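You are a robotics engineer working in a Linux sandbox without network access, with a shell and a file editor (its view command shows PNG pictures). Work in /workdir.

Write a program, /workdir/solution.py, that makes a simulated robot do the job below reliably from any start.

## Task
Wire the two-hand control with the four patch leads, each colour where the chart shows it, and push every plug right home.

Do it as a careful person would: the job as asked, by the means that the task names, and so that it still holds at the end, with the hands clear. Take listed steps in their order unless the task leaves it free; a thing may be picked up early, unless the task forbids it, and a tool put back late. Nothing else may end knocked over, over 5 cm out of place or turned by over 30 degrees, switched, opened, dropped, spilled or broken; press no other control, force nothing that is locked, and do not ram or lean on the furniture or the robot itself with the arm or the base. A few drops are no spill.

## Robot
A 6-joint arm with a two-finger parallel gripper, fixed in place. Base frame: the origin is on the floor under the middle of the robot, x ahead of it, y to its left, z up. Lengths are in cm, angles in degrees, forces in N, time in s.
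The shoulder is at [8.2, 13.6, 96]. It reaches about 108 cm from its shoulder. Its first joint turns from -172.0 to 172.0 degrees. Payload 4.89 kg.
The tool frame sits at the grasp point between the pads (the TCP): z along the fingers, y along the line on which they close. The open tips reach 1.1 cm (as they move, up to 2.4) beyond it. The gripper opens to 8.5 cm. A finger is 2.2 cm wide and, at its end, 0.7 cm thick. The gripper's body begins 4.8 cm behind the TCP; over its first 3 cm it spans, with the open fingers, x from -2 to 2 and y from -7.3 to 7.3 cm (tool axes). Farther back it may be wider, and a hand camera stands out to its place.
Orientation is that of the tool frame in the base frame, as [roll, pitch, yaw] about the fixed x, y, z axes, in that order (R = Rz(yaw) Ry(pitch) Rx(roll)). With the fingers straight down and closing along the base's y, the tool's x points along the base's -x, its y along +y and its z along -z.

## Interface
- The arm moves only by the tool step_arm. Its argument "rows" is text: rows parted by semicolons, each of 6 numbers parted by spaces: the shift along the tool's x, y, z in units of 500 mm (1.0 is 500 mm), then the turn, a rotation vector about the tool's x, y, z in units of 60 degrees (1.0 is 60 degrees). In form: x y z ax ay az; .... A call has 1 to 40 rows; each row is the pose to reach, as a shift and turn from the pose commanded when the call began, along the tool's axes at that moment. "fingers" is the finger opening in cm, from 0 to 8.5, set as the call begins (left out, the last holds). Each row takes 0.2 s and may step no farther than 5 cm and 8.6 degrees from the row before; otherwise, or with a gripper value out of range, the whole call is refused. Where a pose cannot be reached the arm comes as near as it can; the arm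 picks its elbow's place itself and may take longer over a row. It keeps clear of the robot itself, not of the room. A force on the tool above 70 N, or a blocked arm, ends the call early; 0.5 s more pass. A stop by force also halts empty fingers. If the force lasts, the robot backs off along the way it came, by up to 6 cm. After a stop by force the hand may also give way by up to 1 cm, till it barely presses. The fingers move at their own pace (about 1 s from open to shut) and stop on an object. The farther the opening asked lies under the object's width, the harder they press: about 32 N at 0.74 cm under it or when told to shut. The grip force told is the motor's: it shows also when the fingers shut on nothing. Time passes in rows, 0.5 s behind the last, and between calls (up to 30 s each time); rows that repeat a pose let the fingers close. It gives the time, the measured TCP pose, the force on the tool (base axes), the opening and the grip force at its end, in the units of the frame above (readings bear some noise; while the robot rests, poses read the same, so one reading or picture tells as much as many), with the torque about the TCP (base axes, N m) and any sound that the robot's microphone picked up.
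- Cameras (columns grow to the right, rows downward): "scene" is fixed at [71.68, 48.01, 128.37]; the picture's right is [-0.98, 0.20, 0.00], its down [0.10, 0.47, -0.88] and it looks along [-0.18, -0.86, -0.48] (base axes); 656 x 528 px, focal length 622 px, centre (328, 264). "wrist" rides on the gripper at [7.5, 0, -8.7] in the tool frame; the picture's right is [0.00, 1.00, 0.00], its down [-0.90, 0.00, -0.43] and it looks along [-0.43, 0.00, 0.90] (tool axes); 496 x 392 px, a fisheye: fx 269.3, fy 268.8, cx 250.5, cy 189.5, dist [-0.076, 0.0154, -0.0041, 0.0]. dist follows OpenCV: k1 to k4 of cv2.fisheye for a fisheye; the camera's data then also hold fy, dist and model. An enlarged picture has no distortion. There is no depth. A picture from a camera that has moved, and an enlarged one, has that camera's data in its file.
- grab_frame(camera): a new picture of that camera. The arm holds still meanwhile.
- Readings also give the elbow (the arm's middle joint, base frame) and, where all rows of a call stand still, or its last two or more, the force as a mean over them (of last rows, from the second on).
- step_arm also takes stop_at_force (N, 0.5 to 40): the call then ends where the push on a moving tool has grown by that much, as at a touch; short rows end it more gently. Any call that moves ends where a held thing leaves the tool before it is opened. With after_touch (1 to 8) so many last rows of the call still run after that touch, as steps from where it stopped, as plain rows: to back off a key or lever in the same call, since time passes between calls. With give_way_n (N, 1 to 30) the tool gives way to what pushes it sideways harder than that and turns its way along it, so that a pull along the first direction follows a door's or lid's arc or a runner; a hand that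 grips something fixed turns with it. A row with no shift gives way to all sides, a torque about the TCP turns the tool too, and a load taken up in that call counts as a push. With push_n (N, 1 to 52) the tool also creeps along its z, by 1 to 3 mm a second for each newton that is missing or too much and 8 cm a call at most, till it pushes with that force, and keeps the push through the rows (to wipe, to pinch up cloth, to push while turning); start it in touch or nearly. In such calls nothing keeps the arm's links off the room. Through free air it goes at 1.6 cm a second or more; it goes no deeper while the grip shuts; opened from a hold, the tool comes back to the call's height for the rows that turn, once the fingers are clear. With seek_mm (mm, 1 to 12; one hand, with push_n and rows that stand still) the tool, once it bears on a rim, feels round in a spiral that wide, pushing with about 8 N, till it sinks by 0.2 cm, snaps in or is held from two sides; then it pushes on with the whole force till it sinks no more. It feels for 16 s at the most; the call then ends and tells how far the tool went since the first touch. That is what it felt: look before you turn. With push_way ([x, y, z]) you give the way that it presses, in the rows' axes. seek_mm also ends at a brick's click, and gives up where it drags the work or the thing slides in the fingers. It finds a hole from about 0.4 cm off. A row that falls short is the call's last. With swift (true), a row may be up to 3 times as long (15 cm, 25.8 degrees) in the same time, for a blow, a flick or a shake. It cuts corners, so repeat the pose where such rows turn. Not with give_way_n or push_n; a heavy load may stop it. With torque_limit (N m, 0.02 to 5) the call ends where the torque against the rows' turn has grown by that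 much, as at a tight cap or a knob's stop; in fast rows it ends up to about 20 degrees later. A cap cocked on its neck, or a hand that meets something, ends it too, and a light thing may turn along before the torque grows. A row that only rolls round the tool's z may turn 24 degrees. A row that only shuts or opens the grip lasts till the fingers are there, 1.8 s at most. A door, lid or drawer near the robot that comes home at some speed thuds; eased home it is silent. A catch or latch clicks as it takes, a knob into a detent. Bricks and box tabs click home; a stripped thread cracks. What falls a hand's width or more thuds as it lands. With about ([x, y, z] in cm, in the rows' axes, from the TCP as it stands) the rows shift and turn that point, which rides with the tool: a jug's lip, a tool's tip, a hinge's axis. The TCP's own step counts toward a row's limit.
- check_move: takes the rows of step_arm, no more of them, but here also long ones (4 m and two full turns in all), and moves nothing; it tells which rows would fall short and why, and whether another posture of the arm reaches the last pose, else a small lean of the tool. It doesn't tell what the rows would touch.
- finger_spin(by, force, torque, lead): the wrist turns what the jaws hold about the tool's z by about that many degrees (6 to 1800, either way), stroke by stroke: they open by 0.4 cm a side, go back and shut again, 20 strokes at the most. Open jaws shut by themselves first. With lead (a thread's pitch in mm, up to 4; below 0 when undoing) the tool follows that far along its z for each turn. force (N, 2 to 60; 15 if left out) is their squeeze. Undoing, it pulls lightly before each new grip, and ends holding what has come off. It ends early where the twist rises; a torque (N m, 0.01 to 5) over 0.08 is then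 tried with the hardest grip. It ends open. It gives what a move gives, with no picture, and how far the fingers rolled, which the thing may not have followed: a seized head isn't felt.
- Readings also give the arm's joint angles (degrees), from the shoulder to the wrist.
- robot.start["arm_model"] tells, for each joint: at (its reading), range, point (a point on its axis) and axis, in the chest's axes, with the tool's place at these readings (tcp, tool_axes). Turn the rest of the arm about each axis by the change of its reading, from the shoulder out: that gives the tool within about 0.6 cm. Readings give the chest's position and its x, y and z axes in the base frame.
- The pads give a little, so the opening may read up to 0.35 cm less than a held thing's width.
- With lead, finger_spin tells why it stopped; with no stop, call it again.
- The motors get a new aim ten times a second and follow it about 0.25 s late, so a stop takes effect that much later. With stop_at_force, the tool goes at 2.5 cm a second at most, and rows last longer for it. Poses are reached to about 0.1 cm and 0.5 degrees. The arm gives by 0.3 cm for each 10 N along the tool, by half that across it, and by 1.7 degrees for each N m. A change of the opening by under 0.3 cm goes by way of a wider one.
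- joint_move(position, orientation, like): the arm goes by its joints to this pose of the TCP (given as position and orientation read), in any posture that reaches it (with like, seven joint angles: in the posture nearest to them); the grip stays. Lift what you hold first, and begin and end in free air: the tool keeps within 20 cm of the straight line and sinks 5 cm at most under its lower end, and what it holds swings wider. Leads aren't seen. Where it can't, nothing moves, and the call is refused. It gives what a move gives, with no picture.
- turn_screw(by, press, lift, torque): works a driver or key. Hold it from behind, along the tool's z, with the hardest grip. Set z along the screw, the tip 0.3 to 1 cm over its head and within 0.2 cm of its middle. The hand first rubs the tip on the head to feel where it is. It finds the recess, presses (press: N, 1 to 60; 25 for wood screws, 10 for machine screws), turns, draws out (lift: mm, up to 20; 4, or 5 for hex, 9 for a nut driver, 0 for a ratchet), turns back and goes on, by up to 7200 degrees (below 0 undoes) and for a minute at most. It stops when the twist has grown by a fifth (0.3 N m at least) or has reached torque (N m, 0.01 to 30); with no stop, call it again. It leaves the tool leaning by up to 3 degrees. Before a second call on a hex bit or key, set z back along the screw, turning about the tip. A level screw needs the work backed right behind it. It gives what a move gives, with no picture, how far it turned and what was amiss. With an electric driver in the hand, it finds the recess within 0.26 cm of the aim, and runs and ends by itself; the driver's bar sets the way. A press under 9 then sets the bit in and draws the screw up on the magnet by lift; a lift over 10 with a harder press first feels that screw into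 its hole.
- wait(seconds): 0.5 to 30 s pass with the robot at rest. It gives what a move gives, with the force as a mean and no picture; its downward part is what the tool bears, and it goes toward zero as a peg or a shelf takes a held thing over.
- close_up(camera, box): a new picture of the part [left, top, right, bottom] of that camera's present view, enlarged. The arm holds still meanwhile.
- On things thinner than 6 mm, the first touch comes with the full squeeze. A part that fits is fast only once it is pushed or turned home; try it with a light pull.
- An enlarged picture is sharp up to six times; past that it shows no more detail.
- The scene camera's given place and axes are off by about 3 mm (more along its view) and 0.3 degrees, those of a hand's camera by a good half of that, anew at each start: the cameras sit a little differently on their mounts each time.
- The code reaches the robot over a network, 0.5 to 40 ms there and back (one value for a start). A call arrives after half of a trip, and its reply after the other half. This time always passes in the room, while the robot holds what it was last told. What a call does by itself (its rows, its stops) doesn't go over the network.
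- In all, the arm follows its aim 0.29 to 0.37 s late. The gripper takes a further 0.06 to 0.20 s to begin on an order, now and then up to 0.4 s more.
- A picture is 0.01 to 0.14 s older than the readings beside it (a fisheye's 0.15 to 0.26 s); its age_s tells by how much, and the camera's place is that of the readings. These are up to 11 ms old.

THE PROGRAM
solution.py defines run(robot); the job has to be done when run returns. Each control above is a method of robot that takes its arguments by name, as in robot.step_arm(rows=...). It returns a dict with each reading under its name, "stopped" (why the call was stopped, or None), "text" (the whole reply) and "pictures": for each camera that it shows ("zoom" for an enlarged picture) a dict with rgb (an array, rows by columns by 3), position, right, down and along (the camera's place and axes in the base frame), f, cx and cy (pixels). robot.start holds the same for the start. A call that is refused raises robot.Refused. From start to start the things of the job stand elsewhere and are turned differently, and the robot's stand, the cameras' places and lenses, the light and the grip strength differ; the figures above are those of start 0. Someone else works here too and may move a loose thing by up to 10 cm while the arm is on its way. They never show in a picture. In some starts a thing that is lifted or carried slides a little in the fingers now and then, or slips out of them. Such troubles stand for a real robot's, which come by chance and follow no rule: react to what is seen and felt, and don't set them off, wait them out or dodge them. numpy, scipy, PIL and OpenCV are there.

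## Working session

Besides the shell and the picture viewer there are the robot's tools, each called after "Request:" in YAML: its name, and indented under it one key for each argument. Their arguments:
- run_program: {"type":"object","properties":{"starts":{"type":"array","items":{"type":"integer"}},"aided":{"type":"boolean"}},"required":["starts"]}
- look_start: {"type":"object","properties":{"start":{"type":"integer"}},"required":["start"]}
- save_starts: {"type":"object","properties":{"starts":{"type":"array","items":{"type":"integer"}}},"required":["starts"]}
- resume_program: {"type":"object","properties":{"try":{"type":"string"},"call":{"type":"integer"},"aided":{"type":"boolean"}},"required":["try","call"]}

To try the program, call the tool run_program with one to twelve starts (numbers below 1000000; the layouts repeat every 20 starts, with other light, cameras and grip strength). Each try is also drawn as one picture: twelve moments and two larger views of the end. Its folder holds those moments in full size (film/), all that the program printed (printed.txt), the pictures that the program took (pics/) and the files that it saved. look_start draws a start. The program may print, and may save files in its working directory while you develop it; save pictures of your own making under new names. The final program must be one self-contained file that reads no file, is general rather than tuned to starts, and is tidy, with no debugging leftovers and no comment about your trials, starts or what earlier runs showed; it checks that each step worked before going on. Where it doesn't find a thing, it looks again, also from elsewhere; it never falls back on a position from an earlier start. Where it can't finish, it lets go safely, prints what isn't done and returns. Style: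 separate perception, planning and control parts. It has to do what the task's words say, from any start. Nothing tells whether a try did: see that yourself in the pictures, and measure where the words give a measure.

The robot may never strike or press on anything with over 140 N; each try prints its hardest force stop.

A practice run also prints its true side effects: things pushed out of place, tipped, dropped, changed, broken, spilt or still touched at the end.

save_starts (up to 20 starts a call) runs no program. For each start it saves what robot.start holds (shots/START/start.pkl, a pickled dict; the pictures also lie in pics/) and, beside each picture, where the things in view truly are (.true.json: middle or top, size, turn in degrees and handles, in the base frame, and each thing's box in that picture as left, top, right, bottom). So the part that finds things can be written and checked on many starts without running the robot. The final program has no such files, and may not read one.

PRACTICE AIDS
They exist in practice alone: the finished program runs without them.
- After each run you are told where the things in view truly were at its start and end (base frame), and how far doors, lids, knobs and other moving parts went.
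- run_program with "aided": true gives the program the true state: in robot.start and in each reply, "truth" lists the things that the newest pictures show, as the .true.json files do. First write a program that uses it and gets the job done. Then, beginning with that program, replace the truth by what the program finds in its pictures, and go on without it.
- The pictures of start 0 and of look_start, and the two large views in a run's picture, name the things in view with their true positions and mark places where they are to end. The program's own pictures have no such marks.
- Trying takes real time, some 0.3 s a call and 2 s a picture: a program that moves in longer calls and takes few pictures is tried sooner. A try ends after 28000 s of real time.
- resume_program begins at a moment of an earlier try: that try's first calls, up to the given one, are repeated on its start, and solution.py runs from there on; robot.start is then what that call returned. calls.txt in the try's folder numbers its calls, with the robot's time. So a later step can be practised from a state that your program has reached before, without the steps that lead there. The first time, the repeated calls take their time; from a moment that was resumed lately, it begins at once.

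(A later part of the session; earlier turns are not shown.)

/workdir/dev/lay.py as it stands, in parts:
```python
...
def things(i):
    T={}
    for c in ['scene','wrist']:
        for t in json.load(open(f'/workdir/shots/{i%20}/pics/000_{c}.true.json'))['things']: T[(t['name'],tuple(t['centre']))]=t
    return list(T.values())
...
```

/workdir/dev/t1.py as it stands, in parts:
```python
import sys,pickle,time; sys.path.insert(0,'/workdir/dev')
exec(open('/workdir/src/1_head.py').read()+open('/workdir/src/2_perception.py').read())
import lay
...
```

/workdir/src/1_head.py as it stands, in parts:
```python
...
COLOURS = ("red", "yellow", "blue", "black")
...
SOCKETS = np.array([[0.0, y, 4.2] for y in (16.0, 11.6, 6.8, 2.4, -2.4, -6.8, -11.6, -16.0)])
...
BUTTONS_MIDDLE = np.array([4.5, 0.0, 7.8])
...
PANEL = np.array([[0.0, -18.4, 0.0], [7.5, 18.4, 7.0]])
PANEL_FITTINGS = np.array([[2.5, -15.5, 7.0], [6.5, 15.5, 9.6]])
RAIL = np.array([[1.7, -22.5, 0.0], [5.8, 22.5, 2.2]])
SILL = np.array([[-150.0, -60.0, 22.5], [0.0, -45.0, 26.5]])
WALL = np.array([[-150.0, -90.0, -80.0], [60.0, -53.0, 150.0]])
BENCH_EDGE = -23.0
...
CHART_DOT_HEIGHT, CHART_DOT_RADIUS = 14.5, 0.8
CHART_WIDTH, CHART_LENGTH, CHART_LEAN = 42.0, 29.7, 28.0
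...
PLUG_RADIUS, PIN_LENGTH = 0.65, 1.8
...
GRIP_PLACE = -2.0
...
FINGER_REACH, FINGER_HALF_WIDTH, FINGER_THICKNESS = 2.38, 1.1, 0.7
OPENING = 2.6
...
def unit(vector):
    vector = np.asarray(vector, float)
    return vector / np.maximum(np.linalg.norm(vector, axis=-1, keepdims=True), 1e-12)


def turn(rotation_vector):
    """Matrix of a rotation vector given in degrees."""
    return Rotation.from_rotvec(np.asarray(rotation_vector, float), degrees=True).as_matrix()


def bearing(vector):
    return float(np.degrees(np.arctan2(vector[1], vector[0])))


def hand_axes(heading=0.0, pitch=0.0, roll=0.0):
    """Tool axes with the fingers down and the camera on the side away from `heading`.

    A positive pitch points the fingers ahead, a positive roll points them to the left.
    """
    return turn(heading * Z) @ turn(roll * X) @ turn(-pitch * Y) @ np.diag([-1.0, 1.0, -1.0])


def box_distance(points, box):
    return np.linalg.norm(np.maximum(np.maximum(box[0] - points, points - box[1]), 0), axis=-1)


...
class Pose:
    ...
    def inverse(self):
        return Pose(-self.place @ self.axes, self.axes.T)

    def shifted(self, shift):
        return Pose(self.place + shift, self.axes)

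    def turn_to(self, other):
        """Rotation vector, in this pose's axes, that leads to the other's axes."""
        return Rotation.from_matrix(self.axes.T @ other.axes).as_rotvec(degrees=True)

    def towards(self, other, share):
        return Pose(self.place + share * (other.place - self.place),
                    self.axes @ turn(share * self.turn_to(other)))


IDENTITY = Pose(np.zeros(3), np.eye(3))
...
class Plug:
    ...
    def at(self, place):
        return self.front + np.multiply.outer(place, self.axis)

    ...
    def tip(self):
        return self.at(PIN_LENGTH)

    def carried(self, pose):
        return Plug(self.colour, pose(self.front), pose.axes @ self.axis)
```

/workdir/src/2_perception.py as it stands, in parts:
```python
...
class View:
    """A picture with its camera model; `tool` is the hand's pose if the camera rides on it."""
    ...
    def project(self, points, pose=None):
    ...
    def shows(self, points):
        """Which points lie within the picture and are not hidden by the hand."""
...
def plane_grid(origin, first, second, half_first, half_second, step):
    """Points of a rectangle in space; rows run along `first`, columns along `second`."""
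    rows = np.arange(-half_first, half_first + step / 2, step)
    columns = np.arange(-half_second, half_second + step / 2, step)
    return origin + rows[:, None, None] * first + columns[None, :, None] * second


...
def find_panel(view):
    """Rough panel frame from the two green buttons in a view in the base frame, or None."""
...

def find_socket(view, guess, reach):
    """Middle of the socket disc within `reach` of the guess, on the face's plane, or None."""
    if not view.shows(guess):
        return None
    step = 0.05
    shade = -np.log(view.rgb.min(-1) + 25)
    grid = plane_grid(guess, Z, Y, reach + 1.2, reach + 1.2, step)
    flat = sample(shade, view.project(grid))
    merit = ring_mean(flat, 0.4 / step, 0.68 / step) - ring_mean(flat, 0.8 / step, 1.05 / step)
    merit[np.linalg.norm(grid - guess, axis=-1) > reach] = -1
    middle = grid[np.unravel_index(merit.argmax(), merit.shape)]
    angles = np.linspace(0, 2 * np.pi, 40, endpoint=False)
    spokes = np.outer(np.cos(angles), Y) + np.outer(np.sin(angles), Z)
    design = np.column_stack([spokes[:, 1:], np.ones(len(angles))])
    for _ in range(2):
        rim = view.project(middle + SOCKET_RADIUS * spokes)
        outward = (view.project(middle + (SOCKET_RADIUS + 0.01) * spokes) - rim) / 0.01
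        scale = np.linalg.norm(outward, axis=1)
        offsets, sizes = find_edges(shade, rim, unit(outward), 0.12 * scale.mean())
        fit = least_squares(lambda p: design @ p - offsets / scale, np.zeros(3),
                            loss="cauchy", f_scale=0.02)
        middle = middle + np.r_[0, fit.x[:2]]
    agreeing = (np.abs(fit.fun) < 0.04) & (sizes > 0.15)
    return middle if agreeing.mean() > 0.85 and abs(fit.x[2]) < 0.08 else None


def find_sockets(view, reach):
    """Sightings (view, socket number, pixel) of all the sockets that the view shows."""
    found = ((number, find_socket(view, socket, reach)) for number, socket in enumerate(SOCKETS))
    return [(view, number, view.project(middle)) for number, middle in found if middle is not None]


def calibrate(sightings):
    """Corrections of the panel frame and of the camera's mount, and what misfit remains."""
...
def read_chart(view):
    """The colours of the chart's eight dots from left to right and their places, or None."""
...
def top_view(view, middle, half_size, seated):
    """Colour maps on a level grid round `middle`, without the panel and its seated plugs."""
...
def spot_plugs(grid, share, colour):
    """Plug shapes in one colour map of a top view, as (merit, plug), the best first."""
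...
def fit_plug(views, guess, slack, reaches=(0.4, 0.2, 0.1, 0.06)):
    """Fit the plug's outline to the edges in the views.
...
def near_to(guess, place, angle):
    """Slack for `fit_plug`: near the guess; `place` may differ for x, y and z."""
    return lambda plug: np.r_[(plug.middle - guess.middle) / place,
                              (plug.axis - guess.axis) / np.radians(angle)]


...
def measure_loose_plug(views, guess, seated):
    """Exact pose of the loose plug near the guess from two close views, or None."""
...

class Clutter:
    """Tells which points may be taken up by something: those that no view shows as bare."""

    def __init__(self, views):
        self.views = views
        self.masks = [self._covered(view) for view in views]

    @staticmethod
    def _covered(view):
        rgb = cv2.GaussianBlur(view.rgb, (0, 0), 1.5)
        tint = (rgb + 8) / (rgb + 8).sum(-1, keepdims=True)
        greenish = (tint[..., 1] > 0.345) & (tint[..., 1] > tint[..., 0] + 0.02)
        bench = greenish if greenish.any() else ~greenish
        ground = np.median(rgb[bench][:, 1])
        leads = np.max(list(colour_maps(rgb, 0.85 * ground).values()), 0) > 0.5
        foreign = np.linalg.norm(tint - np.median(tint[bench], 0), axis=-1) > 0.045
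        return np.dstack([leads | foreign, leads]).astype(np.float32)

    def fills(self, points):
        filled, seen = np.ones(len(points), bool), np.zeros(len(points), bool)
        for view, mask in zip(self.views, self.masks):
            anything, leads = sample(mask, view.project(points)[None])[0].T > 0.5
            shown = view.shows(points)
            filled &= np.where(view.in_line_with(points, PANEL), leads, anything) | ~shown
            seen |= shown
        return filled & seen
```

```bash
cd /workdir; cat > src/3_planning.py <<'E'

# ======================================================================================
# Planning
# ======================================================================================

TRAVEL_HEIGHT = 14.0
STAND_OFF = 2.6         # from the pin's tip to the face, where the hold is checked
TETHER = 26.0           # how far from its seated end a lead's other plug may be taken
STATIONS = np.array([[-8, 24], [-8, -24], [8, -33], [8, 33], [-9, 0], [-16, 40], [-16, -38],
                     [-20, 12], [-20, -12], [8, 0], [20, 40], [20, -38]], float)


def hand_points(opening, camera):
    """Points on the hand's outside, in the tool frame."""
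    half = opening / 2
    depths = np.r_[np.arange(-9.0, 2.0, 0.8), FINGER_REACH]
    wide = np.interp(depths, [-7.1, -2.6, -1.3, 1.3, FINGER_REACH],
                     [6.9, half + 3.0, half + 1.7, half + 1.5, half + FINGER_THICKNESS])
    thick = np.interp(depths, [-9.0, -7.5, -3.0, -1.3], [3.8, 2.0, 2.0, FINGER_HALF_WIDTH])
    linkage = [np.column_stack([a * thick, b * wide, depths])
               for a in (-1, 0, 1) for b in (-1, -0.7, 0.7, 1)]
    cube = np.array(list(itertools.product((-1, 0, 1), repeat=3)))
    return np.concatenate(linkage + [camera + [0.8, 0, -1.4] + 2.3 * cube,
                                     [-5.0, 0, -10.5] + cube * [1.3, 2.0, 2.5]])


class Workplace:
    """Knows which poses of the hand keep it and the arm clear of the fixed things."""

    def __init__(self, start, frame, camera):
        model = start["arm_model"]
        joints, axes = np.array(model["point"]), np.array(model["axis"])
        self.shoulder = frame.inverse()(joints[0] + start["chest position"])
        self.hand_offset = (joints[6] - joints[0]) @ axes[1]
        self.upper_arm = np.linalg.norm(np.cross(joints[3] - joints[1], axes[1]))
        self.forearm = np.linalg.norm(np.cross(joints[4] - joints[3], axes[1]))
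        self.wrist_link = abs((joints[6] - joints[5]) @ axes[5])
        self.hand_length = (model["tcp"] - joints[5]) @ axes[6]
        self.camera = camera
        self.chart = None
        self.seated = set()

    def place_chart(self, dots):
        axes = turn(bearing(np.cross(dots[0] - dots[-1], Z)) * Z) @ turn(CHART_LEAN * Y)
        self.chart = Pose(dots.mean(0) - axes[:, 2] * CHART_DOT_HEIGHT / axes[2, 2], axes)

    def arm_heading(self, pose):
        outward = pose(-self.hand_length * Z) - self.shoulder
        return bearing(outward) - np.degrees(np.arcsin(min(self.hand_offset / np.hypot(*outward[:2]), 1)))

    def wrist_turn(self, pose):
        """How far the last joint is from the middle of its range."""
        return (bearing(pose.axes[:, 1]) - 90 - self.arm_heading(pose) + 180) % 360 - 180

    def arm_points(self, pose):
        """Points on the middle lines of wrist and forearm, or None if out of reach."""
        forward, left, _ = turn(self.arm_heading(pose) * Z).T
        top = pose(-self.hand_length * Z)
        wrist = top + self.wrist_link * unit(np.cross(left, pose.axes[:, 2])) - self.hand_offset * left
        stretch = wrist - self.shoulder
        span = np.linalg.norm(stretch)
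        if not 16 < span < self.upper_arm + self.forearm - 1.5 or abs(self.wrist_turn(pose)) > 163:
            return None
        rise = np.arctan2(stretch[2], stretch @ forward) + np.arccos(
            (span ** 2 + self.upper_arm ** 2 - self.forearm ** 2) / (2 * span * self.upper_arm))
        elbow = self.shoulder + self.upper_arm * (np.cos(rise) * forward + np.sin(rise) * Z)
        return np.concatenate([np.linspace(pose(-11 * Z), top, 5), np.linspace(wrist, elbow, 14),
                               [wrist - 2 * left]])

    def allows(self, pose, opening=OPENING, margin=0.3):
        arm = self.arm_points(pose)
        if arm is None:
            return False
        hand = pose(hand_points(opening, self.camera))
        for points, room in ((arm, 5.6), (hand, 1.5)):
            if min(box_distance(points, box).min() for box in (SILL, WALL)) < room:
                return False
            board = np.array([[0, -CHART_WIDTH / 2, 0], [15, CHART_WIDTH / 2, CHART_LENGTH]])
            if self.chart is not None and box_distance(self.chart.inverse()(points), board).min() < room:
                return False
        plugs = [SOCKETS[k] + [[-4.2, -0.6, -0.6], [0, 0.6, 0.6]] for k in self.seated]
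        return all(box_distance(hand, box).min() >= margin for box in [PANEL, PANEL_FITTINGS, RAIL] + plugs)

    def route(self, here, there):
        """Waypoints to `there` that turn the wrist the way its range allows."""
        swing = self.wrist_turn(there) - self.wrist_turn(here)
        if abs(swing) < 100:
            return [there]
        return [Pose((here.place + there.place) / 2, turn(swing / 2 * Z) @ here.axes), there]

    def camera_pose(self, eye, heading=0.0, pitch=0.0):
        """The hand's pose that puts its camera at `eye`."""
        axes = hand_axes(heading, pitch)
        return Pose(np.asarray(eye, float) - axes @ self.camera, axes)

    def survey_pose(self, spot):
        for back, height, pitch in ((0, 33, -8), (3, 38, -3), (9, 38, 8), (16, 38, 18)):
            pose = self.camera_pose([spot[0] - back, np.clip(spot[1], -33, 45), height], 0, pitch)
            if self.allows(pose, margin=1.0):
                return pose
        return None

    def stereo_poses(self, plug):
        """Two poses that show the plug from its left and from its right, or None."""
        own = bearing(plug.axis)
        side = unit(np.cross(Z, plug.axis))
        for (height, back, pitch), heading in itertools.product(
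                ((19, 3, 0), (23, 4, 0), (22, 9, 10), (27, 12, 12)), (own, 0.7 * own, 0.4 * own, 0)):
            eye = plug.middle + height * Z - back * turn(heading * Z) @ X
            poses = [self.camera_pose(eye + sign * 0.3 * height * side, heading, pitch) for sign in (1, -1)]
            if all(self.allows(pose, margin=1.0) for pose in poses) \
                    and abs(self.wrist_turn(poses[0]) - self.wrist_turn(poses[1])) < 90:
                return poses
        return None


@dataclass
class Grasp:
    pose: Pose
    opening: float
    cost: float
    fit_to_insert: bool     # else it only serves to move the plug to a better place

    @property
    def hover(self):
        return self.pose.shifted(-3.0 * self.pose.axes[:, 2])


def grasp_options(plug):
    """All ways to take the plug across its body, the most wanted first."""
    slope = float(np.degrees(np.arcsin(plug.axis[2])))
    options = []
    for place, pitch, roll, skew, play, shallow in itertools.product(
            (GRIP_PLACE, -2.5, -1.6, -0.8, -3.2), (0, 10, 20, 30, -15, -30), (0, -6, 6, -11, 11),
            (0, -15, 15, -30, 30), (1.3, 0.6), (False, True)):
        opening = 2 * PLUG_RADIUS + play + 2.6 * np.tan(np.radians(abs(skew)))
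        point = plug.at(place)
        axes = hand_axes(bearing(plug.axis) + skew, np.clip(slope + pitch, -35, 30), roll)
        sag = FINGER_HALF_WIDTH * abs(axes[2, 0]) + (opening / 2 + FINGER_THICKNESS) * abs(axes[2, 1])
        depth = min((max(point[2], PLUG_RADIUS) - 0.09 - sag) / -axes[2, 2], 0.56)
        tilt = np.degrees(np.arcsin(-plug.axis @ axes[:, 2]))
        corner = 0.6 * FINGER_HALF_WIDTH * np.tan(np.radians(abs(tilt)))
        if shallow:
            depth = min(depth, 0.22 - corner)
        if depth + corner < 0.15:
            continue
        fit_to_insert = -2.6 < place < -1.5 and -21 < tilt < 8
        cost = (abs(place - GRIP_PLACE) + abs(pitch) / 15 + abs(roll) / 15 + abs(skew) / 10
                + 0.5 * (play < 1) + 4 * (0.56 - min(depth + corner, 0.56)) + 3 * (not fit_to_insert))
        pose = Pose(point - (FINGER_REACH - depth) * axes[:, 2], axes)
        options.append(Grasp(pose, opening, cost, fit_to_insert))
    return sorted(options, key=lambda grasp: grasp.cost)


def hindrance(grasp, plug, clutter):
    """A cost for what lies where the fingers come down and close."""
    asides = np.arange(PLUG_RADIUS + 0.12, grasp.opening / 2 + FINGER_THICKNESS + 0.1, 0.15)
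    points = grasp.pose(np.stack(np.meshgrid(
        np.linspace(-1.15, 1.15, 12), np.r_[asides, -asides],
        FINGER_REACH - np.array([0.1, 1.2, 1.7, 2.2, 2.8, 3.4, 4.0, 4.6])), -1).reshape(-1, 3))
    offsets = points - plug.front
    radial = offsets - np.outer(offsets @ plug.axis, plug.axis)
    filled = clutter.fills(points) & (np.linalg.norm(radial[:, :2], axis=1) > PLUG_RADIUS + 0.1)
    below, above = np.sum(filled & (radial[:, 2] < -0.2)), np.sum(filled & (radial[:, 2] > 0.5))
    return min(0.5 * below, 5.0) + min(0.5 * above, 6.0) + 0.03 * (below + above)


def plan_grasp(plug, clutter, workplace):
    """The best grasp that is clear of the fixed things, or None."""
    best = None
    for grasp in grasp_options(plug):
        if best is not None and grasp.cost >= best.cost:
            break
        way = [grasp.pose] + [grasp.hover.shifted(rise * Z) for rise in (0, 4, 8, 12)]
        if all(workplace.allows(pose, grasp.opening) for pose in way):
            grasp.cost += hindrance(grasp, plug, clutter)
            if best is None or grasp.cost < best.cost:
                best = grasp
    return best


def order_of_leads(wiring, places):
    """Those that lie near their sockets first; the longest link last, to lie on top."""
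    def distance(colour):
        goal = SOCKETS[wiring[colour]].mean(0)
        return np.linalg.norm(places[colour][:2] - goal[:2]) if colour in places else np.inf

    longest = max(wiring, key=lambda colour: np.ptp(wiring[colour]))
    return sorted(wiring, key=lambda colour: (colour == longest, distance(colour)))


def plan_first_end(plugs, sockets, seated):
    """The plugs in the order of choice, and the socket to fill first.

    The plug that is nearer to the sockets leads, so that the other trails behind it.  It
    goes to the farther socket, unless that would draw the other in under seated leads.
    """
    side = np.sign(np.mean([plug.middle[1] for plug in plugs]) - SOCKETS[sockets, 1].mean()) or 1
    farther, nearer = sorted(sockets, key=lambda k: side * SOCKETS[k, 1])
    crowded = any(side * (SOCKETS[k, 1] - SOCKETS[farther, 1]) > 0 for k in seated)
    return sorted(plugs, key=lambda plug: side * plug.middle[1]), nearer if crowded else farther


def pose_at_socket(held, socket, gap):
    """The hand's pose that holds the pin square before the socket, `gap` from the face."""
    axes = hand_axes(0, np.clip(np.degrees(np.arctan2(held.axis[2], -held.axis[0])), -8, 28))
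    return Pose(socket - gap * X - axes @ held.tip, axes)


def plan_carry(here, goal, workplace, trailing):
    """Waypoints from a grasp to `goal`, over the seated leads.

    If the lead's other end is `trailing`, and the way is long, the hand rises till the
    lead's loop is off the bench, and draws that end out from beside the panel.
    """
    far = trailing and (np.linalg.norm(goal.place - here.place) > 16 or here.place[0] > -3)
    height = max(21.0 if far else 11.0 if trailing else 15.0, here.place[2] + 5)
    backward = unit(here.axes[:, 0] * [1, 1, 0]) * (4 if far else 1)
    lifted = here.shifted(-2 * here.axes[:, 2])
    raised = Pose(np.r_[(lifted.place + backward)[:2], height], here.axes)
    if not all(workplace.allows(lifted.towards(raised, share), 2 * PLUG_RADIUS) for share in (0.2, 0.4, 0.7)):
        raised = Pose(np.r_[lifted.place[:2], height], here.axes)
    above = Pose(np.r_[goal.place[:2] - [4 if far else 1, 0], min(height, 18.0)], goal.axes)
    return [lifted, raised] + workplace.route(raised, above) + [goal.shifted(3 * Z), goal]


def plan_lay_down(held, here, clutter, workplace, anchor):
    """The hand's pose that lays the held plug on bare bench, easy to take again, or None."""
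    pitch = np.clip(np.degrees(np.arctan2(held.axis[2], -held.axis[0])), -35, 30)
    best, best_cost = None, np.inf
    for x, y, heading in itertools.product((-7, -10, -13), range(-28, 33, 2), (0, -40, 40)):
        spot = np.array([x, y, PLUG_RADIUS])
        if anchor is not None and not 5 < np.linalg.norm(spot - anchor) < TETHER:
            continue
        ground = plane_grid(spot - 0.3 * Z, *turn(heading * Z).T[:2], 4, 2.4, 0.3).reshape(-1, 3)
        cost = 200 * clutter.fills(ground).mean() + np.linalg.norm(spot - here.place) + abs(heading) / 15
        axes = hand_axes(heading, pitch)
        pose = Pose(spot - axes @ held.middle, axes)
        if cost < best_cost and workplace.allows(pose) \
                and workplace.allows(Pose(spot + 1.8 * Z, hand_axes(heading)), margin=1.2):
            best, best_cost = pose, cost
    return best

E
cat > src/4_control.py <<'E'

# ======================================================================================
# Control
# ======================================================================================

class Setback(Exception):
    """A step did not work; the hand is to let go, and the step to be begun anew."""


class Arm:
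    """Moves the hand along waypoints that are given in `frame`."""

    def __init__(self, robot):
        self.robot = robot
        self.frame = IDENTITY
        self.reading = robot.start

    @property
    def pose(self):
        axes = Rotation.from_euler("xyz", self.reading["orientation"], degrees=True).as_matrix()
        return self.frame.inverse() @ Pose(np.array(self.reading["position"], float), axes)

    @property
    def holds_plug(self):
        return abs(self.reading["grip_width"] - 2 * PLUG_RADIUS) < 0.35 and self.reading["finger_force"] > 5

    @property
    def heard_snap(self):
        return "snap" in str(self.reading.get("heard"))

    def follow(self, waypoints, speed=20.0, rest=2, **options):
        """Go through the waypoints and rest for some rows; False if something stopped it."""
        poses = [self.pose]
        for goal in waypoints:
            last = poses[-1]
            steps = int(max(np.linalg.norm(goal.place - last.place) / (0.2 * speed),
                            np.linalg.norm(last.turn_to(goal)) / 8.0)) + 1
            poses += [last.towards(goal, k / steps) for k in range(1, steps + 1)]
        poses += rest * poses[-1:]
        for first in range(0, len(poses) - 1, 40):
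            origin = poses[first]
            rows = (np.r_[origin.inverse()(pose.place) / 50, origin.turn_to(pose) / 60]
                    for pose in poses[first + 1:first + 41])
            self.reading = self.robot.step_arm(
                rows=";".join(" ".join(f"{value:.6f}" for value in row) for row in rows), **options)
            options.pop("fingers", None)
            if self.reading["stopped"]:
                return False
        return True

    def settle(self, goal):
        """Close what is left of the way to the goal."""
        for _ in range(3):
            if np.linalg.norm(goal.place - self.pose.place) > 0.05:
                self.follow([goal], speed=6, rest=1)

    def feel(self, shift, force, speed):
        """Shift the hand till it meets that force; True if it did."""
        return not self.follow([self.pose.shifted(shift)], speed, rest=0, stop_at_force=force)

    def set_fingers(self, opening):
        self.follow([self.pose], rest=1, fingers=round(float(opening), 2))

    def seek(self, way):
        """Let the hand feel round for the hole while it presses along `way`."""
        self.follow([self.pose], push_n=16, seek_mm=6,
                    push_way=[round(float(value), 3) for value in way @ self.pose.axes])


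class Cameras:
    """Takes pictures and hands them out as views in the arm's frame."""

    def __init__(self, robot, arm):
        self.robot, self.arm = robot, arm
        self.lens = View(robot.start["pictures"]["wrist"], arm.pose)
        self.mount_error = IDENTITY

    def scene(self):
        return View(self.robot.grab_frame(camera="scene")["pictures"]["scene"], self.arm.frame)

    def wrist(self):
        return self._from_hand(self.robot.grab_frame(camera="wrist")["pictures"]["wrist"])

    def close_up(self, points, margin):
        """An enlarged wrist picture of the points and of `margin` round them."""
        local = self.arm.pose.inverse()(points)
        pixels = self.lens.project(local)
        size = np.array(self.lens.rgb.shape[1::-1])
        spare = margin * self.lens.focal[0] / np.linalg.norm(local.mean(0) - self.lens.pose.place)
        half = np.clip(np.ptp(pixels, axis=0).max() / 2 + spare, 40, size.min() / 2 - 1)
        middle = np.clip((pixels.min(0) + pixels.max(0)) / 2, half, size - half)
        box = [int(value) for value in np.r_[middle - half, middle + half]]
        return self._from_hand(self.robot.close_up(camera="wrist", box=box)["pictures"]["zoom"])

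    def _from_hand(self, picture):
        return View(picture, self.arm.frame, self.mount_error, self.arm.pose)


class Job:
    """The wiring job, step by step."""

    def __init__(self, robot):
        self.robot = robot
        self.arm = Arm(robot)
        self.cameras = Cameras(robot, self.arm)
        self.workplace = None
        self.wiring = {}        # colour: its two sockets
        self.places = {}        # colour: where to look first for a loose plug
        self.home = set()       # sockets whose plug was seen to be right home
        self.overview = None

    # ------------------------------------------------------------------ getting about

    def travel(self, goal, opening=OPENING):
        """Take the empty hand to the goal, over everything that is on the bench."""
        here = self.arm.pose
        lifted, above = (pose.shifted(max(TRAVEL_HEIGHT - pose.place[2], 0) * Z) for pose in (here, goal))
        if here.place[2] < TRAVEL_HEIGHT - 3:
            self.arm.follow([lifted], speed=12, rest=0)
        changed = abs(self.arm.reading["grip_width"] - opening) > 0.15
        fingers = {"fingers": round(float(opening), 2)} if changed else {}
        if not self.arm.follow([lifted] + self.workplace.route(lifted, above) + [goal], **fingers):
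            raise Setback(f"the arm was stopped on its way ({self.arm.reading['stopped']})")

    def let_go(self):
        """Set down what the hand holds, open it and draw it back."""
        if self.arm.reading["finger_force"] > 5:
            if self.arm.reading["grip_width"] > 0.2:
                self.arm.feel((FINGER_REACH - self.arm.pose.place[2]) * Z, force=4, speed=2)
            self.arm.set_fingers(max(OPENING, min(self.arm.reading["grip_width"] + 0.8, 8.5)))
        if self.arm.pose.place[2] < TRAVEL_HEIGHT:
            self.arm.follow([self.arm.pose @ Pose(-3 * Z, np.eye(3))], speed=8, rest=0)

    # ------------------------------------------------------------------ taking bearings

    def set_frame(self, frame):
        self.arm.frame = frame
        self.workplace = Workplace(self.robot.start, frame, self.cameras.lens.pose.place)

    def views_of_the_room(self):
        yield from (View(picture) for picture in self.robot.start["pictures"].values())
        self.arm.follow([Pose(np.r_[self.arm.pose.place[:2], 116], self.arm.pose.axes)])
        for heading in (-40, -10, 20, 50):
            self.arm.follow([Pose(turn(heading * Z) @ [42, 0, 116], hand_axes(heading, 15))])
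            yield self.cameras.wrist()
            yield self.cameras.scene()

    def locate_panel(self):
        """Find the panel by its buttons, then exactly by its sockets."""
        for view in self.views_of_the_room():
            frame = find_panel(view)
            if frame is not None and self.measure_panel(frame):
                return
            self.arm.frame = IDENTITY
        raise Setback("the control panel was not found")

    def measure_panel(self, frame):
        """Refine the frame, and the hand camera's mount, from several views of the sockets."""
        self.set_frame(frame)
        sightings = []
        for eye, heading, pitch in (((-22, 0, 23), 0, 26), ((-17, 16, 20), -35, 30),
                                    ((-11, 6, 24), 0, 2), ((-11, -6, 24), 0, 2),
                                    ((-17, -16, 20), 35, 30)):
            self.travel(self.workplace.camera_pose(eye, heading, pitch))
            aim = eye[1] - eye[0] * np.tan(np.radians(heading))
            sightings += find_sockets(self.cameras.close_up(SOCKETS[abs(SOCKETS[:, 1] - aim) < 17], 3), 2.0)
        if len(sightings) < 14:
            return False
        correction, mount_error, misfit = calibrate(sightings)
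        if misfit > 0.08:
            return False
        self.set_frame(frame @ correction)
        self.cameras.mount_error = mount_error
        return True

    def views_of_the_chart(self):
        for eye, pitch in (((-12, 0, 40), 36), ((-10, 12, 38), 36), ((-10, -12, 38), 36), ((-20, 0, 32), 48)):
            self.travel(self.workplace.camera_pose(eye, 0, pitch))
            yield self.cameras.wrist()
            yield self.cameras.scene()

    def study_chart(self):
        for view in self.views_of_the_chart():
            chart = read_chart(view)
            if chart is not None:
                colours, dots = chart
                self.wiring = {name: [k for k, c in enumerate(colours) if c == name] for name in COLOURS}
                self.workplace.place_chart(dots)
                print("The chart shows, from left to right:", ", ".join(colours))
                return
        raise Setback("the chart could not be read")

    # ------------------------------------------------------------------ finding plugs

    def survey(self, spot, colours):
        """The loose plugs of these colours that show from above the spot."""
        pose = self.workplace.survey_pose(spot)
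        if pose is None:
            return []
        self.travel(pose)
        self.overview = self.cameras.wrist()
        grid, maps = top_view(self.overview, np.r_[spot[:2], PLUG_RADIUS], 24, self.workplace.seated)
        return [plug for colour in colours for _, plug in spot_plugs(grid, maps[colour], colour)
                if plug.middle[0] > BENCH_EDGE - 3 and plug.middle[1] > WALL[1, 1]]

    def find_leads(self):
        for spot in STATIONS[:5]:
            missing = [colour for colour in COLOURS if colour not in self.places]
            for plug in self.survey(spot, missing) if missing else []:
                self.places.setdefault(plug.colour, plug.middle)

    def search(self, colour, count):
        """Look from one place after another; yields the likeliest plugs of each look."""
        expected = self.places.get(colour, STATIONS[4])[:2]
        for spot in [expected] + sorted(STATIONS, key=lambda s: np.linalg.norm(s - expected)):
            plugs = self.survey(spot, [colour])
            if plugs and (len(plugs) < count or np.linalg.norm(plugs[0].middle[:2] - spot) > 16):
                plugs = self.survey(plugs[0].middle, [colour]) or plugs
            if plugs:
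                yield plugs[:2]

    def examine(self, guess):
        """The plug's exact pose and the best grasp for it, or None."""
        poses = self.workplace.stereo_poses(guess)
        if poses is None:
            return None
        views = []
        for pose in poses:
            self.travel(pose)
            views.append(self.cameras.close_up(guess.at([-4.0, 1.0]), 4.0))
        plug = measure_loose_plug(views, guess, self.workplace.seated)
        grasp = plug and plan_grasp(plug, Clutter(views), self.workplace)
        return grasp and (plug, grasp)

    def choose(self, colour):
        """The plug of this colour to take next, its grasp and its socket."""
        sockets = [k for k in self.wiring[colour] if k not in self.workplace.seated]
        for plugs in itertools.islice(self.search(colour, len(sockets)), 3):
            socket = sockets[0]
            if len(sockets) == 2:
                plugs, socket = plan_first_end(plugs, sockets, self.workplace.seated)
            choices = []
            for choice in filter(None, map(self.examine, plugs)):
                choices.append(choice)
                if choice[1].cost < 5:
                    break
            if choices:
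                return (*min(choices, key=lambda choice: choice[1].cost), socket)
        return None

    # ------------------------------------------------------------------ handling a plug

    def look_at_hold(self, held, also=(), on_face=False):
        """The held plug in the tool frame, from a new picture, and that view."""
        if not self.arm.holds_plug:
            raise Setback("the plug is not in the fingers")
        tool = self.arm.pose
        view = self.cameras.close_up([*tool(held.at([-5.0, PIN_LENGTH])), *also], 0.8)
        seen = measure_held_plug(view, held, on_face)
        if seen is None:
            raise Setback("the plug does not lie properly in the fingers")
        return seen, view

    def pick_up(self, plug, grasp):
        """Close the fingers on the plug; gives the plug in the tool frame."""
        self.travel(grasp.hover, grasp.opening)
        self.arm.settle(grasp.hover)
        if self.arm.feel(grasp.pose.place - self.arm.pose.place, force=6, speed=2) \
                and np.linalg.norm(grasp.pose.place - self.arm.pose.place) > 0.4:
            raise Setback("the fingers met something beside the plug")
        self.arm.set_fingers(0)
        lying = plug.carried(self.arm.pose.inverse())
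        axis = unit(lying.axis * [1, 0, 1])
        squeezed = Plug(plug.colour, lying.middle * [1, 0, 1] - GRIP_PLACE * axis, axis)
        return self.look_at_hold(squeezed)[0]

    def carry(self, goal, trailing):
        arrived = self.arm.follow(plan_carry(self.arm.pose, goal, self.workplace, trailing), speed=11)
        if not self.arm.holds_plug:
            raise Setback("the plug slipped out of the fingers")
        if not arrived:
            raise Setback(f"the hand was stopped with the plug ({self.arm.reading['stopped']})")

    def press_in(self, held):
        """Press the pin ahead till it goes no deeper; True if it went in."""
        depth, snapped = -np.inf, False
        for force in (12, 18, 18, 18):
            self.arm.feel(max(PIN_LENGTH - self.arm.pose(held.tip)[0], 0) * X + 0.7 * X, force, speed=0.7)
            snapped |= self.arm.heard_snap
            before, depth = depth, self.arm.pose(held.tip)[0]
            if depth < 0.2 or depth < before + 0.06 or depth > PIN_LENGTH + 0.4:
                break
        return snapped or abs(depth - PIN_LENGTH) < 0.25

    def insert(self, held, number):
        """From the stand-off, line the pin up with the socket and push it home."""
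        socket = SOCKETS[number]
        held, view = self.look_at_hold(held, also=[socket])
        seen = find_socket(view, socket, 0.3, between_fingers=True)
        socket = socket if seen is None else seen
        for attempt in range(4):
            self.arm.settle(pose_at_socket(held, socket, 0.6))
            if attempt >= 2:
                self.arm.seek(X)
            if self.arm.heard_snap | self.press_in(held):
                return
            held, _ = self.look_at_hold(held, on_face=True)
            self.arm.follow([self.arm.pose.shifted(-0.7 * X)], speed=3, rest=0)
        self.arm.follow([pose_at_socket(held, socket, STAND_OFF)], speed=5)
        raise Setback("the pin did not find the socket")

    def inspect(self, number, colour):
        """The plug in this socket as seen from above, or None if there is none."""
        home = Plug(colour, SOCKETS[number], X)
        for back, aside in ((2.5, 0), (6, 3), (6, -3)):
            self.travel(self.workplace.camera_pose(SOCKETS[number] + [-back, aside, 21], 0, -18))
            plug = measure_seated_plug(self.cameras.close_up(home.at([-6.0, 0.0]), 1.2), home)
            if plug is not None:
                return plug
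        return None

    def regrip(self, plug):
        """Take a plug that sticks in its socket; gives it in the tool frame."""
        pose = Pose(plug.at(GRIP_PLACE - 0.2) + (FINGER_REACH - 0.55) * Z, hand_axes())
        self.travel(pose.shifted(3 * Z))
        self.arm.feel(pose.place - self.arm.pose.place, force=6, speed=2)
        self.arm.set_fingers(0)
        if not self.arm.holds_plug:
            raise Setback("the fingers did not get hold of the plug in its socket")
        return plug.carried(self.arm.pose.inverse())

    def confirm(self, number, colour):
        """See that the plug is right home, and push it on if it is not."""
        self.home.discard(number)
        for _ in range(3):
            plug = self.inspect(number, colour)
            if plug is None:
                self.workplace.seated.discard(number)
                self.places[colour] = SOCKETS[number] - 8 * X
                raise Setback(f"no plug is seen in socket {number + 1}")
            if plug.front[0] > -0.1:
                self.home.add(number)
                return
            self.press_in(self.regrip(plug))
            self.arm.set_fingers(OPENING)

    # ------------------------------------------------------------------ the job

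    def plug_one_end(self, colour):
        anchors = [k for k in self.wiring[colour] if k in self.workplace.seated]
        choice = self.choose(colour)
        if choice is None:
            raise Setback("no loose plug was found where the hand can take it")
        plug, grasp, number = choice
        self.places[colour] = plug.middle
        held = self.pick_up(plug, grasp)
        if not grasp.fit_to_insert:
            goal = plan_lay_down(held, self.arm.pose, Clutter([self.overview]), self.workplace,
                                 SOCKETS[anchors[0]] if anchors else None)
            if goal is None:
                raise Setback("there is no room to lay the plug down")
            self.places[colour] = goal.place
            self.carry(goal.shifted(Z), trailing=False)
            self.let_go()
            return
        goal = pose_at_socket(held, SOCKETS[number], STAND_OFF)
        self.places[colour] = goal.place + 0.6 * (plug.middle - goal.place)
        self.carry(goal, trailing=not anchors)
        self.insert(held, number)
        self.arm.set_fingers(OPENING)
        self.workplace.seated.add(number)
        self.confirm(number, colour)

    def attempt(self, step, colour, *arguments):
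        try:
            step(*arguments, colour)
        except (Setback, self.robot.Refused) as trouble:
            print(f"Lead {colour}: {trouble}.")
            self.let_go()

    def wire(self):
        self.locate_panel()
        self.study_chart()
        self.find_leads()
        order = order_of_leads(self.wiring, self.places)
        for _ in range(3):
            for colour in order:
                for _ in range(7):
                    if not self.workplace.seated.issuperset(self.wiring[colour]):
                        self.attempt(self.plug_one_end, colour)
            for number in sorted(self.workplace.seated):
                self.attempt(self.confirm, next(c for c in order if number in self.wiring[c]), number)
            if len(self.home) == len(SOCKETS):
                return

    def stand_clear(self):
        self.let_go()
        if self.arm.frame is not IDENTITY:
            self.travel(Pose(np.array([-14.0, 0.0, 28.0]), hand_axes()))


def run(robot):
    job = Job(robot)
    for step in (job.wire, job.stand_clear):
        try:
            step()
        except (Setback, robot.Refused) as trouble:
            print(f"Stopped: {trouble}.")
    missing = [number + 1 for number in range(len(SOCKETS)) if number not in job.home]
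    print(f"Not done: no plug is right home in sockets {missing}, counted from the left." if missing
          else "All eight plugs are right home.")
E
python3 - <<'E'
s=open('/workdir/src/2_perception.py').read()
s=s.replace('''def find_socket(view, guess, reach):''','''def find_socket(view, guess, reach, between_fingers=False):''').replace("    if not view.shows(guess):\n","    if not (between_fingers or view.shows(guess)):\n")
s=s.replace('''class Clutter:''','''def measure_held_plug(view, held, on_face):
    """The plug between the fingers, in the tool frame, or None; `held` is how it last lay."""
    to_tool = view.tool.inverse()
    in_hand = near_to(held, np.array([0.3, 0.05, 0.05]), np.array([3, 1, 3]))

    def slack(plug):
        return np.r_[in_hand(plug.carried(to_tool)), on_face * plug.tip[0] / 0.03]

    plug, share = fit_plug([view], held.carried(view.tool), slack)
    return plug.carried(to_tool) if share > 0.3 else None


def measure_seated_plug(view, home):
    """The plug that sticks in a socket, or None; `home` is how it lies when right in."""
    plug, share = fit_plug([view], home, near_to(home, np.array([1.0, 0.1, 0.03]), 2))
    return plug if share > 0.6 else None


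class Clutter:''')
open('/workdir/src/2_perception.py','w').write(s)
E
cat > dev/hooks.py <<'E'


# ---- development hooks (not part of the final program)
import pickle as _pk, time as _tm, traceback as _tb
_S={'job':None,'n':0,'log':[]}
def _r(x,n=2): return np.round(np.asarray(x,float),n).tolist()
def _truth(colour=None):
    job=_S['job']; out=[]
    for t in _S.get('truth') or []:
        if t['name'].endswith(' plug') and (colour is None or t['name'].startswith(colour)):
            h=np.radians(t['yaw']+90); tl=np.radians(t['tilt'])
            a=np.array([np.cos(h)*np.sin(tl),np.sin(h)*np.sin(tl),-np.cos(tl)])
            out.append(Plug(t['name'].split()[0],np.array(t['centre'])+0.9*a,a).carried(job.arm.frame.inverse()))
    return out
def _desc(p):
    if p is None: return 'None'
    s=f"{p.colour} c{_r(p.at(-0.9))} h{bearing(p.axis):.0f} s{np.degrees(np.arcsin(p.axis[2])):.1f}"
    T=_truth(p.colour)
    if T:
        t=min(T,key=lambda t:np.linalg.norm(t.at(-0.9)-p.at(-0.9)))
        s+=f" ERR{_r(p.at(-0.9)-t.at(-0.9))} dh{(bearing(p.axis)-bearing(t.axis)+180)%360-180:.0f} ds{np.degrees(np.arcsin(p.axis[2])-np.arcsin(t.axis[2])):.1f}"
    return s
def _say(*a): print(f"[{_S['n']} {_S['job'].arm.reading['time_s']:.0f}s]",*a)
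def _lite(o):
    if isinstance(o,View):
        d=dict(o.__dict__); d['rgb']=cv2.imencode('.png',o.rgb.astype(np.uint8))[1]; return ('View',{k:_lite(v) for k,v in d.items()})
    if isinstance(o,(Pose,Plug,Grasp)): return (type(o).__name__,{k:_lite(v) for k,v in o.__dict__.items()})
    if isinstance(o,list): return [_lite(x) for x in o]
    if isinstance(o,set): return set(o)
    return o
def _keep(kind,**kw):
    _pk.dump({k:_lite(v) for k,v in dict(kw,truth=_truth()).items()},open(f"d{_S['n']:04d}_{kind}.pkl",'wb'))
def _wrap(owner,name,after):
    f=owner[name] if isinstance(owner,dict) else getattr(owner,name)
    def g(*a,**k):
        r=f(*a,**k); after(r,*a,**k); return r
    owner.__setitem__(name,g) if isinstance(owner,dict) else setattr(owner,name,g)
_G=globals()
_wrap(_G,'fit_plug',lambda r,*a,**k:_S.__setitem__('share',round(r[1],2)))
_wrap(_G,'calibrate',lambda r,s:_say('calib',len(s),_r(r[0].place),'mount',_r(r[1].place),_r(IDENTITY.turn_to(r[1])),round(r[2],3),'frame',_r((_S['job'].arm.frame@r[0])(BUTTONS_MIDDLE*[1,1,0])),_r(bearing((_S['job'].arm.frame@r[0]).axes[:,0]))))
_wrap(_G,'read_chart',lambda r,v:(_keep('chart',view=v),_say('chart',r and _r(r[1].mean(0),1))))
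_wrap(_G,'measure_loose_plug',lambda r,v,g,s:(_keep('loose',views=v,guess=g,seated=s,out=r),_say('loose',_desc(r),_S.get('share'))))
_wrap(_G,'measure_held_plug',lambda r,v,h,*a,**k:(_keep('held',views=[v],guess=h,args=a,kw=k,out=r and r.carried(v.tool)),_say('held',a,_desc(r and r.carried(v.tool)),_S.get('share'),'moved',r and _r(r.tip-h.tip),'w',_S['job'].arm.reading['grip_width'])))
_wrap(_G,'measure_seated_plug',lambda r,v,h:(_keep('seat',views=[v],guess=h,out=r),_say('seat',_desc(r),_S.get('share'))))
_wrap(_G,'plan_grasp',lambda r,p,*a:_say('grasp',r and (round(float(r.cost),1),round(float(r.opening),1),bool(r.fit_to_insert),_r(p.carried(r.pose.inverse()).middle),_r(r.pose.axes[:,2]))))
_wrap(_G,'find_socket',lambda r,v,g,reach,**k:k and _say('socket',None if r is None else _r(r-g)))
_wrap(Job,'survey',lambda r,j,s,c:(_keep('survey',views=[j.overview],spot=s,colours=c,seated=j.workplace.seated,out=r),_say('survey',_r(s,0),[(p.colour,_r(p.middle[:2],0),round(bearing(p.axis))) for p in r])))
_wrap(Job,'press_in',lambda r,j,h:_say('press',r,_r(j.arm.pose(h.tip))))
_wrap(Job,'__init__',lambda r,j,robot:_S.__setitem__('job',j))
class _Robot:
    def __init__(s,r): s._r=r; s.start=r.start; s.Refused=r.Refused
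    def __getattr__(s,n):
        def f(**k):
            r=getattr(s._r,n)(**k); _S['n']+=1
            if 'truth' in r: _S['truth']=r['truth']
            if (r.get('stopped') and 'as much as was asked' not in r['stopped']) or r.get('heard') not in (None,'snap'): _say('!!',r.get('stopped'),r.get('heard'))
            return r
        return f
_run=run
def run(robot):
    _S['n']=0; _S['truth']=None; t=_tm.time(); c=_tm.process_time()
    import io,contextlib
    buf=io.StringIO()
    with contextlib.redirect_stdout(buf):
        try: _run(_Robot(robot))
        except Exception: print(_tb.format_exc())
        _keep('end',views=[_S['job'].cameras.wrist()],out=None)
    open('log.txt','w').write(buf.getvalue())
    print(''.join(l for l in buf.getvalue().splitlines(True) if not l.startswith(('[','The chart')))[-700:],f'real {_tm.time()-t:.0f} cpu {_tm.process_time()-c:.0f}')
E
cat > mk.sh <<'E'
cd /workdir; cat src/1_head.py src/2_perception.py src/3_planning.py src/4_control.py > clean.py
if [ "$1" = clean ]; then cp clean.py solution.py; else cat clean.py dev/hooks.py > solution.py; fi; python3 -c "import solution"
E
sh mk.sh
```

```text
(no output)
```

Request:
run_program:
  starts: [1]
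  aided: true

```text
start 1: the program ran to its end; ended at 396 s after 259 calls; force stops 0; side effects: none; picture: runs/006_start1/film.png
truly, at the start (base frame, cm): red patch lead middle [48.8, -14.5, 74.3]; red plug middle [60.7, -13.5, 74.6], turned -100.0 degrees; red plug middle [59.7, -19.4, 74.6], turned -100.0 degrees; yellow patch lead middle [75.1, 5.0, 74.3]; yellow plug middle [83.7, -3.2, 74.6], turned -148.0 degrees; yellow plug middle [78.6, -6.3, 74.6], turned -148.0 degrees; black patch lead middle [32.9, -23.5, 74.2]; black plug middle [40.9, -32.3, 74.6], turned -152.0 degrees; black plug middle [35.7, -35.0, 74.6], turned -152.0 degrees; blue patch lead middle [25.9, -51.3, 74.3]; blue plug middle [37.8, -51.3, 74.6], turned -105.0 degrees; blue plug middle [36.3, -57.1, 74.6], turned -105.0 degrees; right hand button middle [51.3, -42.6, 81.6], slid to -0.0 (shut 0.0, open 0.4); left hand button middle [70.9, -23.1, 81.6], slid to -0.0 (shut 0.0, open 0.4)
truly, at the end (base frame, cm): red patch lead middle [57.6, -13.0, 76.1]; red plug middle [68.7, -17.7, 78.2], turned -135.0 degrees; red plug middle [62.1, -24.2, 78.2], turned -135.0 degrees; yellow patch lead middle [51.1, -22.7, 77.2]; yellow plug middle [49.1, -37.3, 78.2], turned -135.0 degrees; yellow plug middle [65.5, -20.9, 78.2], turned -135.0 degrees; black patch lead middle [43.3, -27.7, 76.0]; black plug middle [55.6, -30.8, 78.2], turned -135.0 degrees; black plug middle [46.0, -40.4, 78.2], turned -135.0 degrees; blue patch lead middle [48.9, -23.2, 76.5]; blue plug middle [52.5, -33.9, 78.2], turned -135.0 degrees; blue plug middle [59.0, -27.4, 78.2], turned -135.0 degrees; right hand button middle [51.3, -42.6, 81.6], slid to -0.0 (shut 0.0,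 open 0.4); left hand button middle [70.9, -23.1, 81.6], slid to -0.0 (shut 0.0, open 0.4)
truly, parts that move: right hand button slides from 0 (shut) to 4 (open) mm: -0 at the start, -0 to -0 on the way, -0 at the end; left hand button slides from 0 (shut) to 4 (open) mm: -0 at the start, -0 to -0 on the way, -0 at the end
All eight plugs are right home.
 real 649 cpu 12
```

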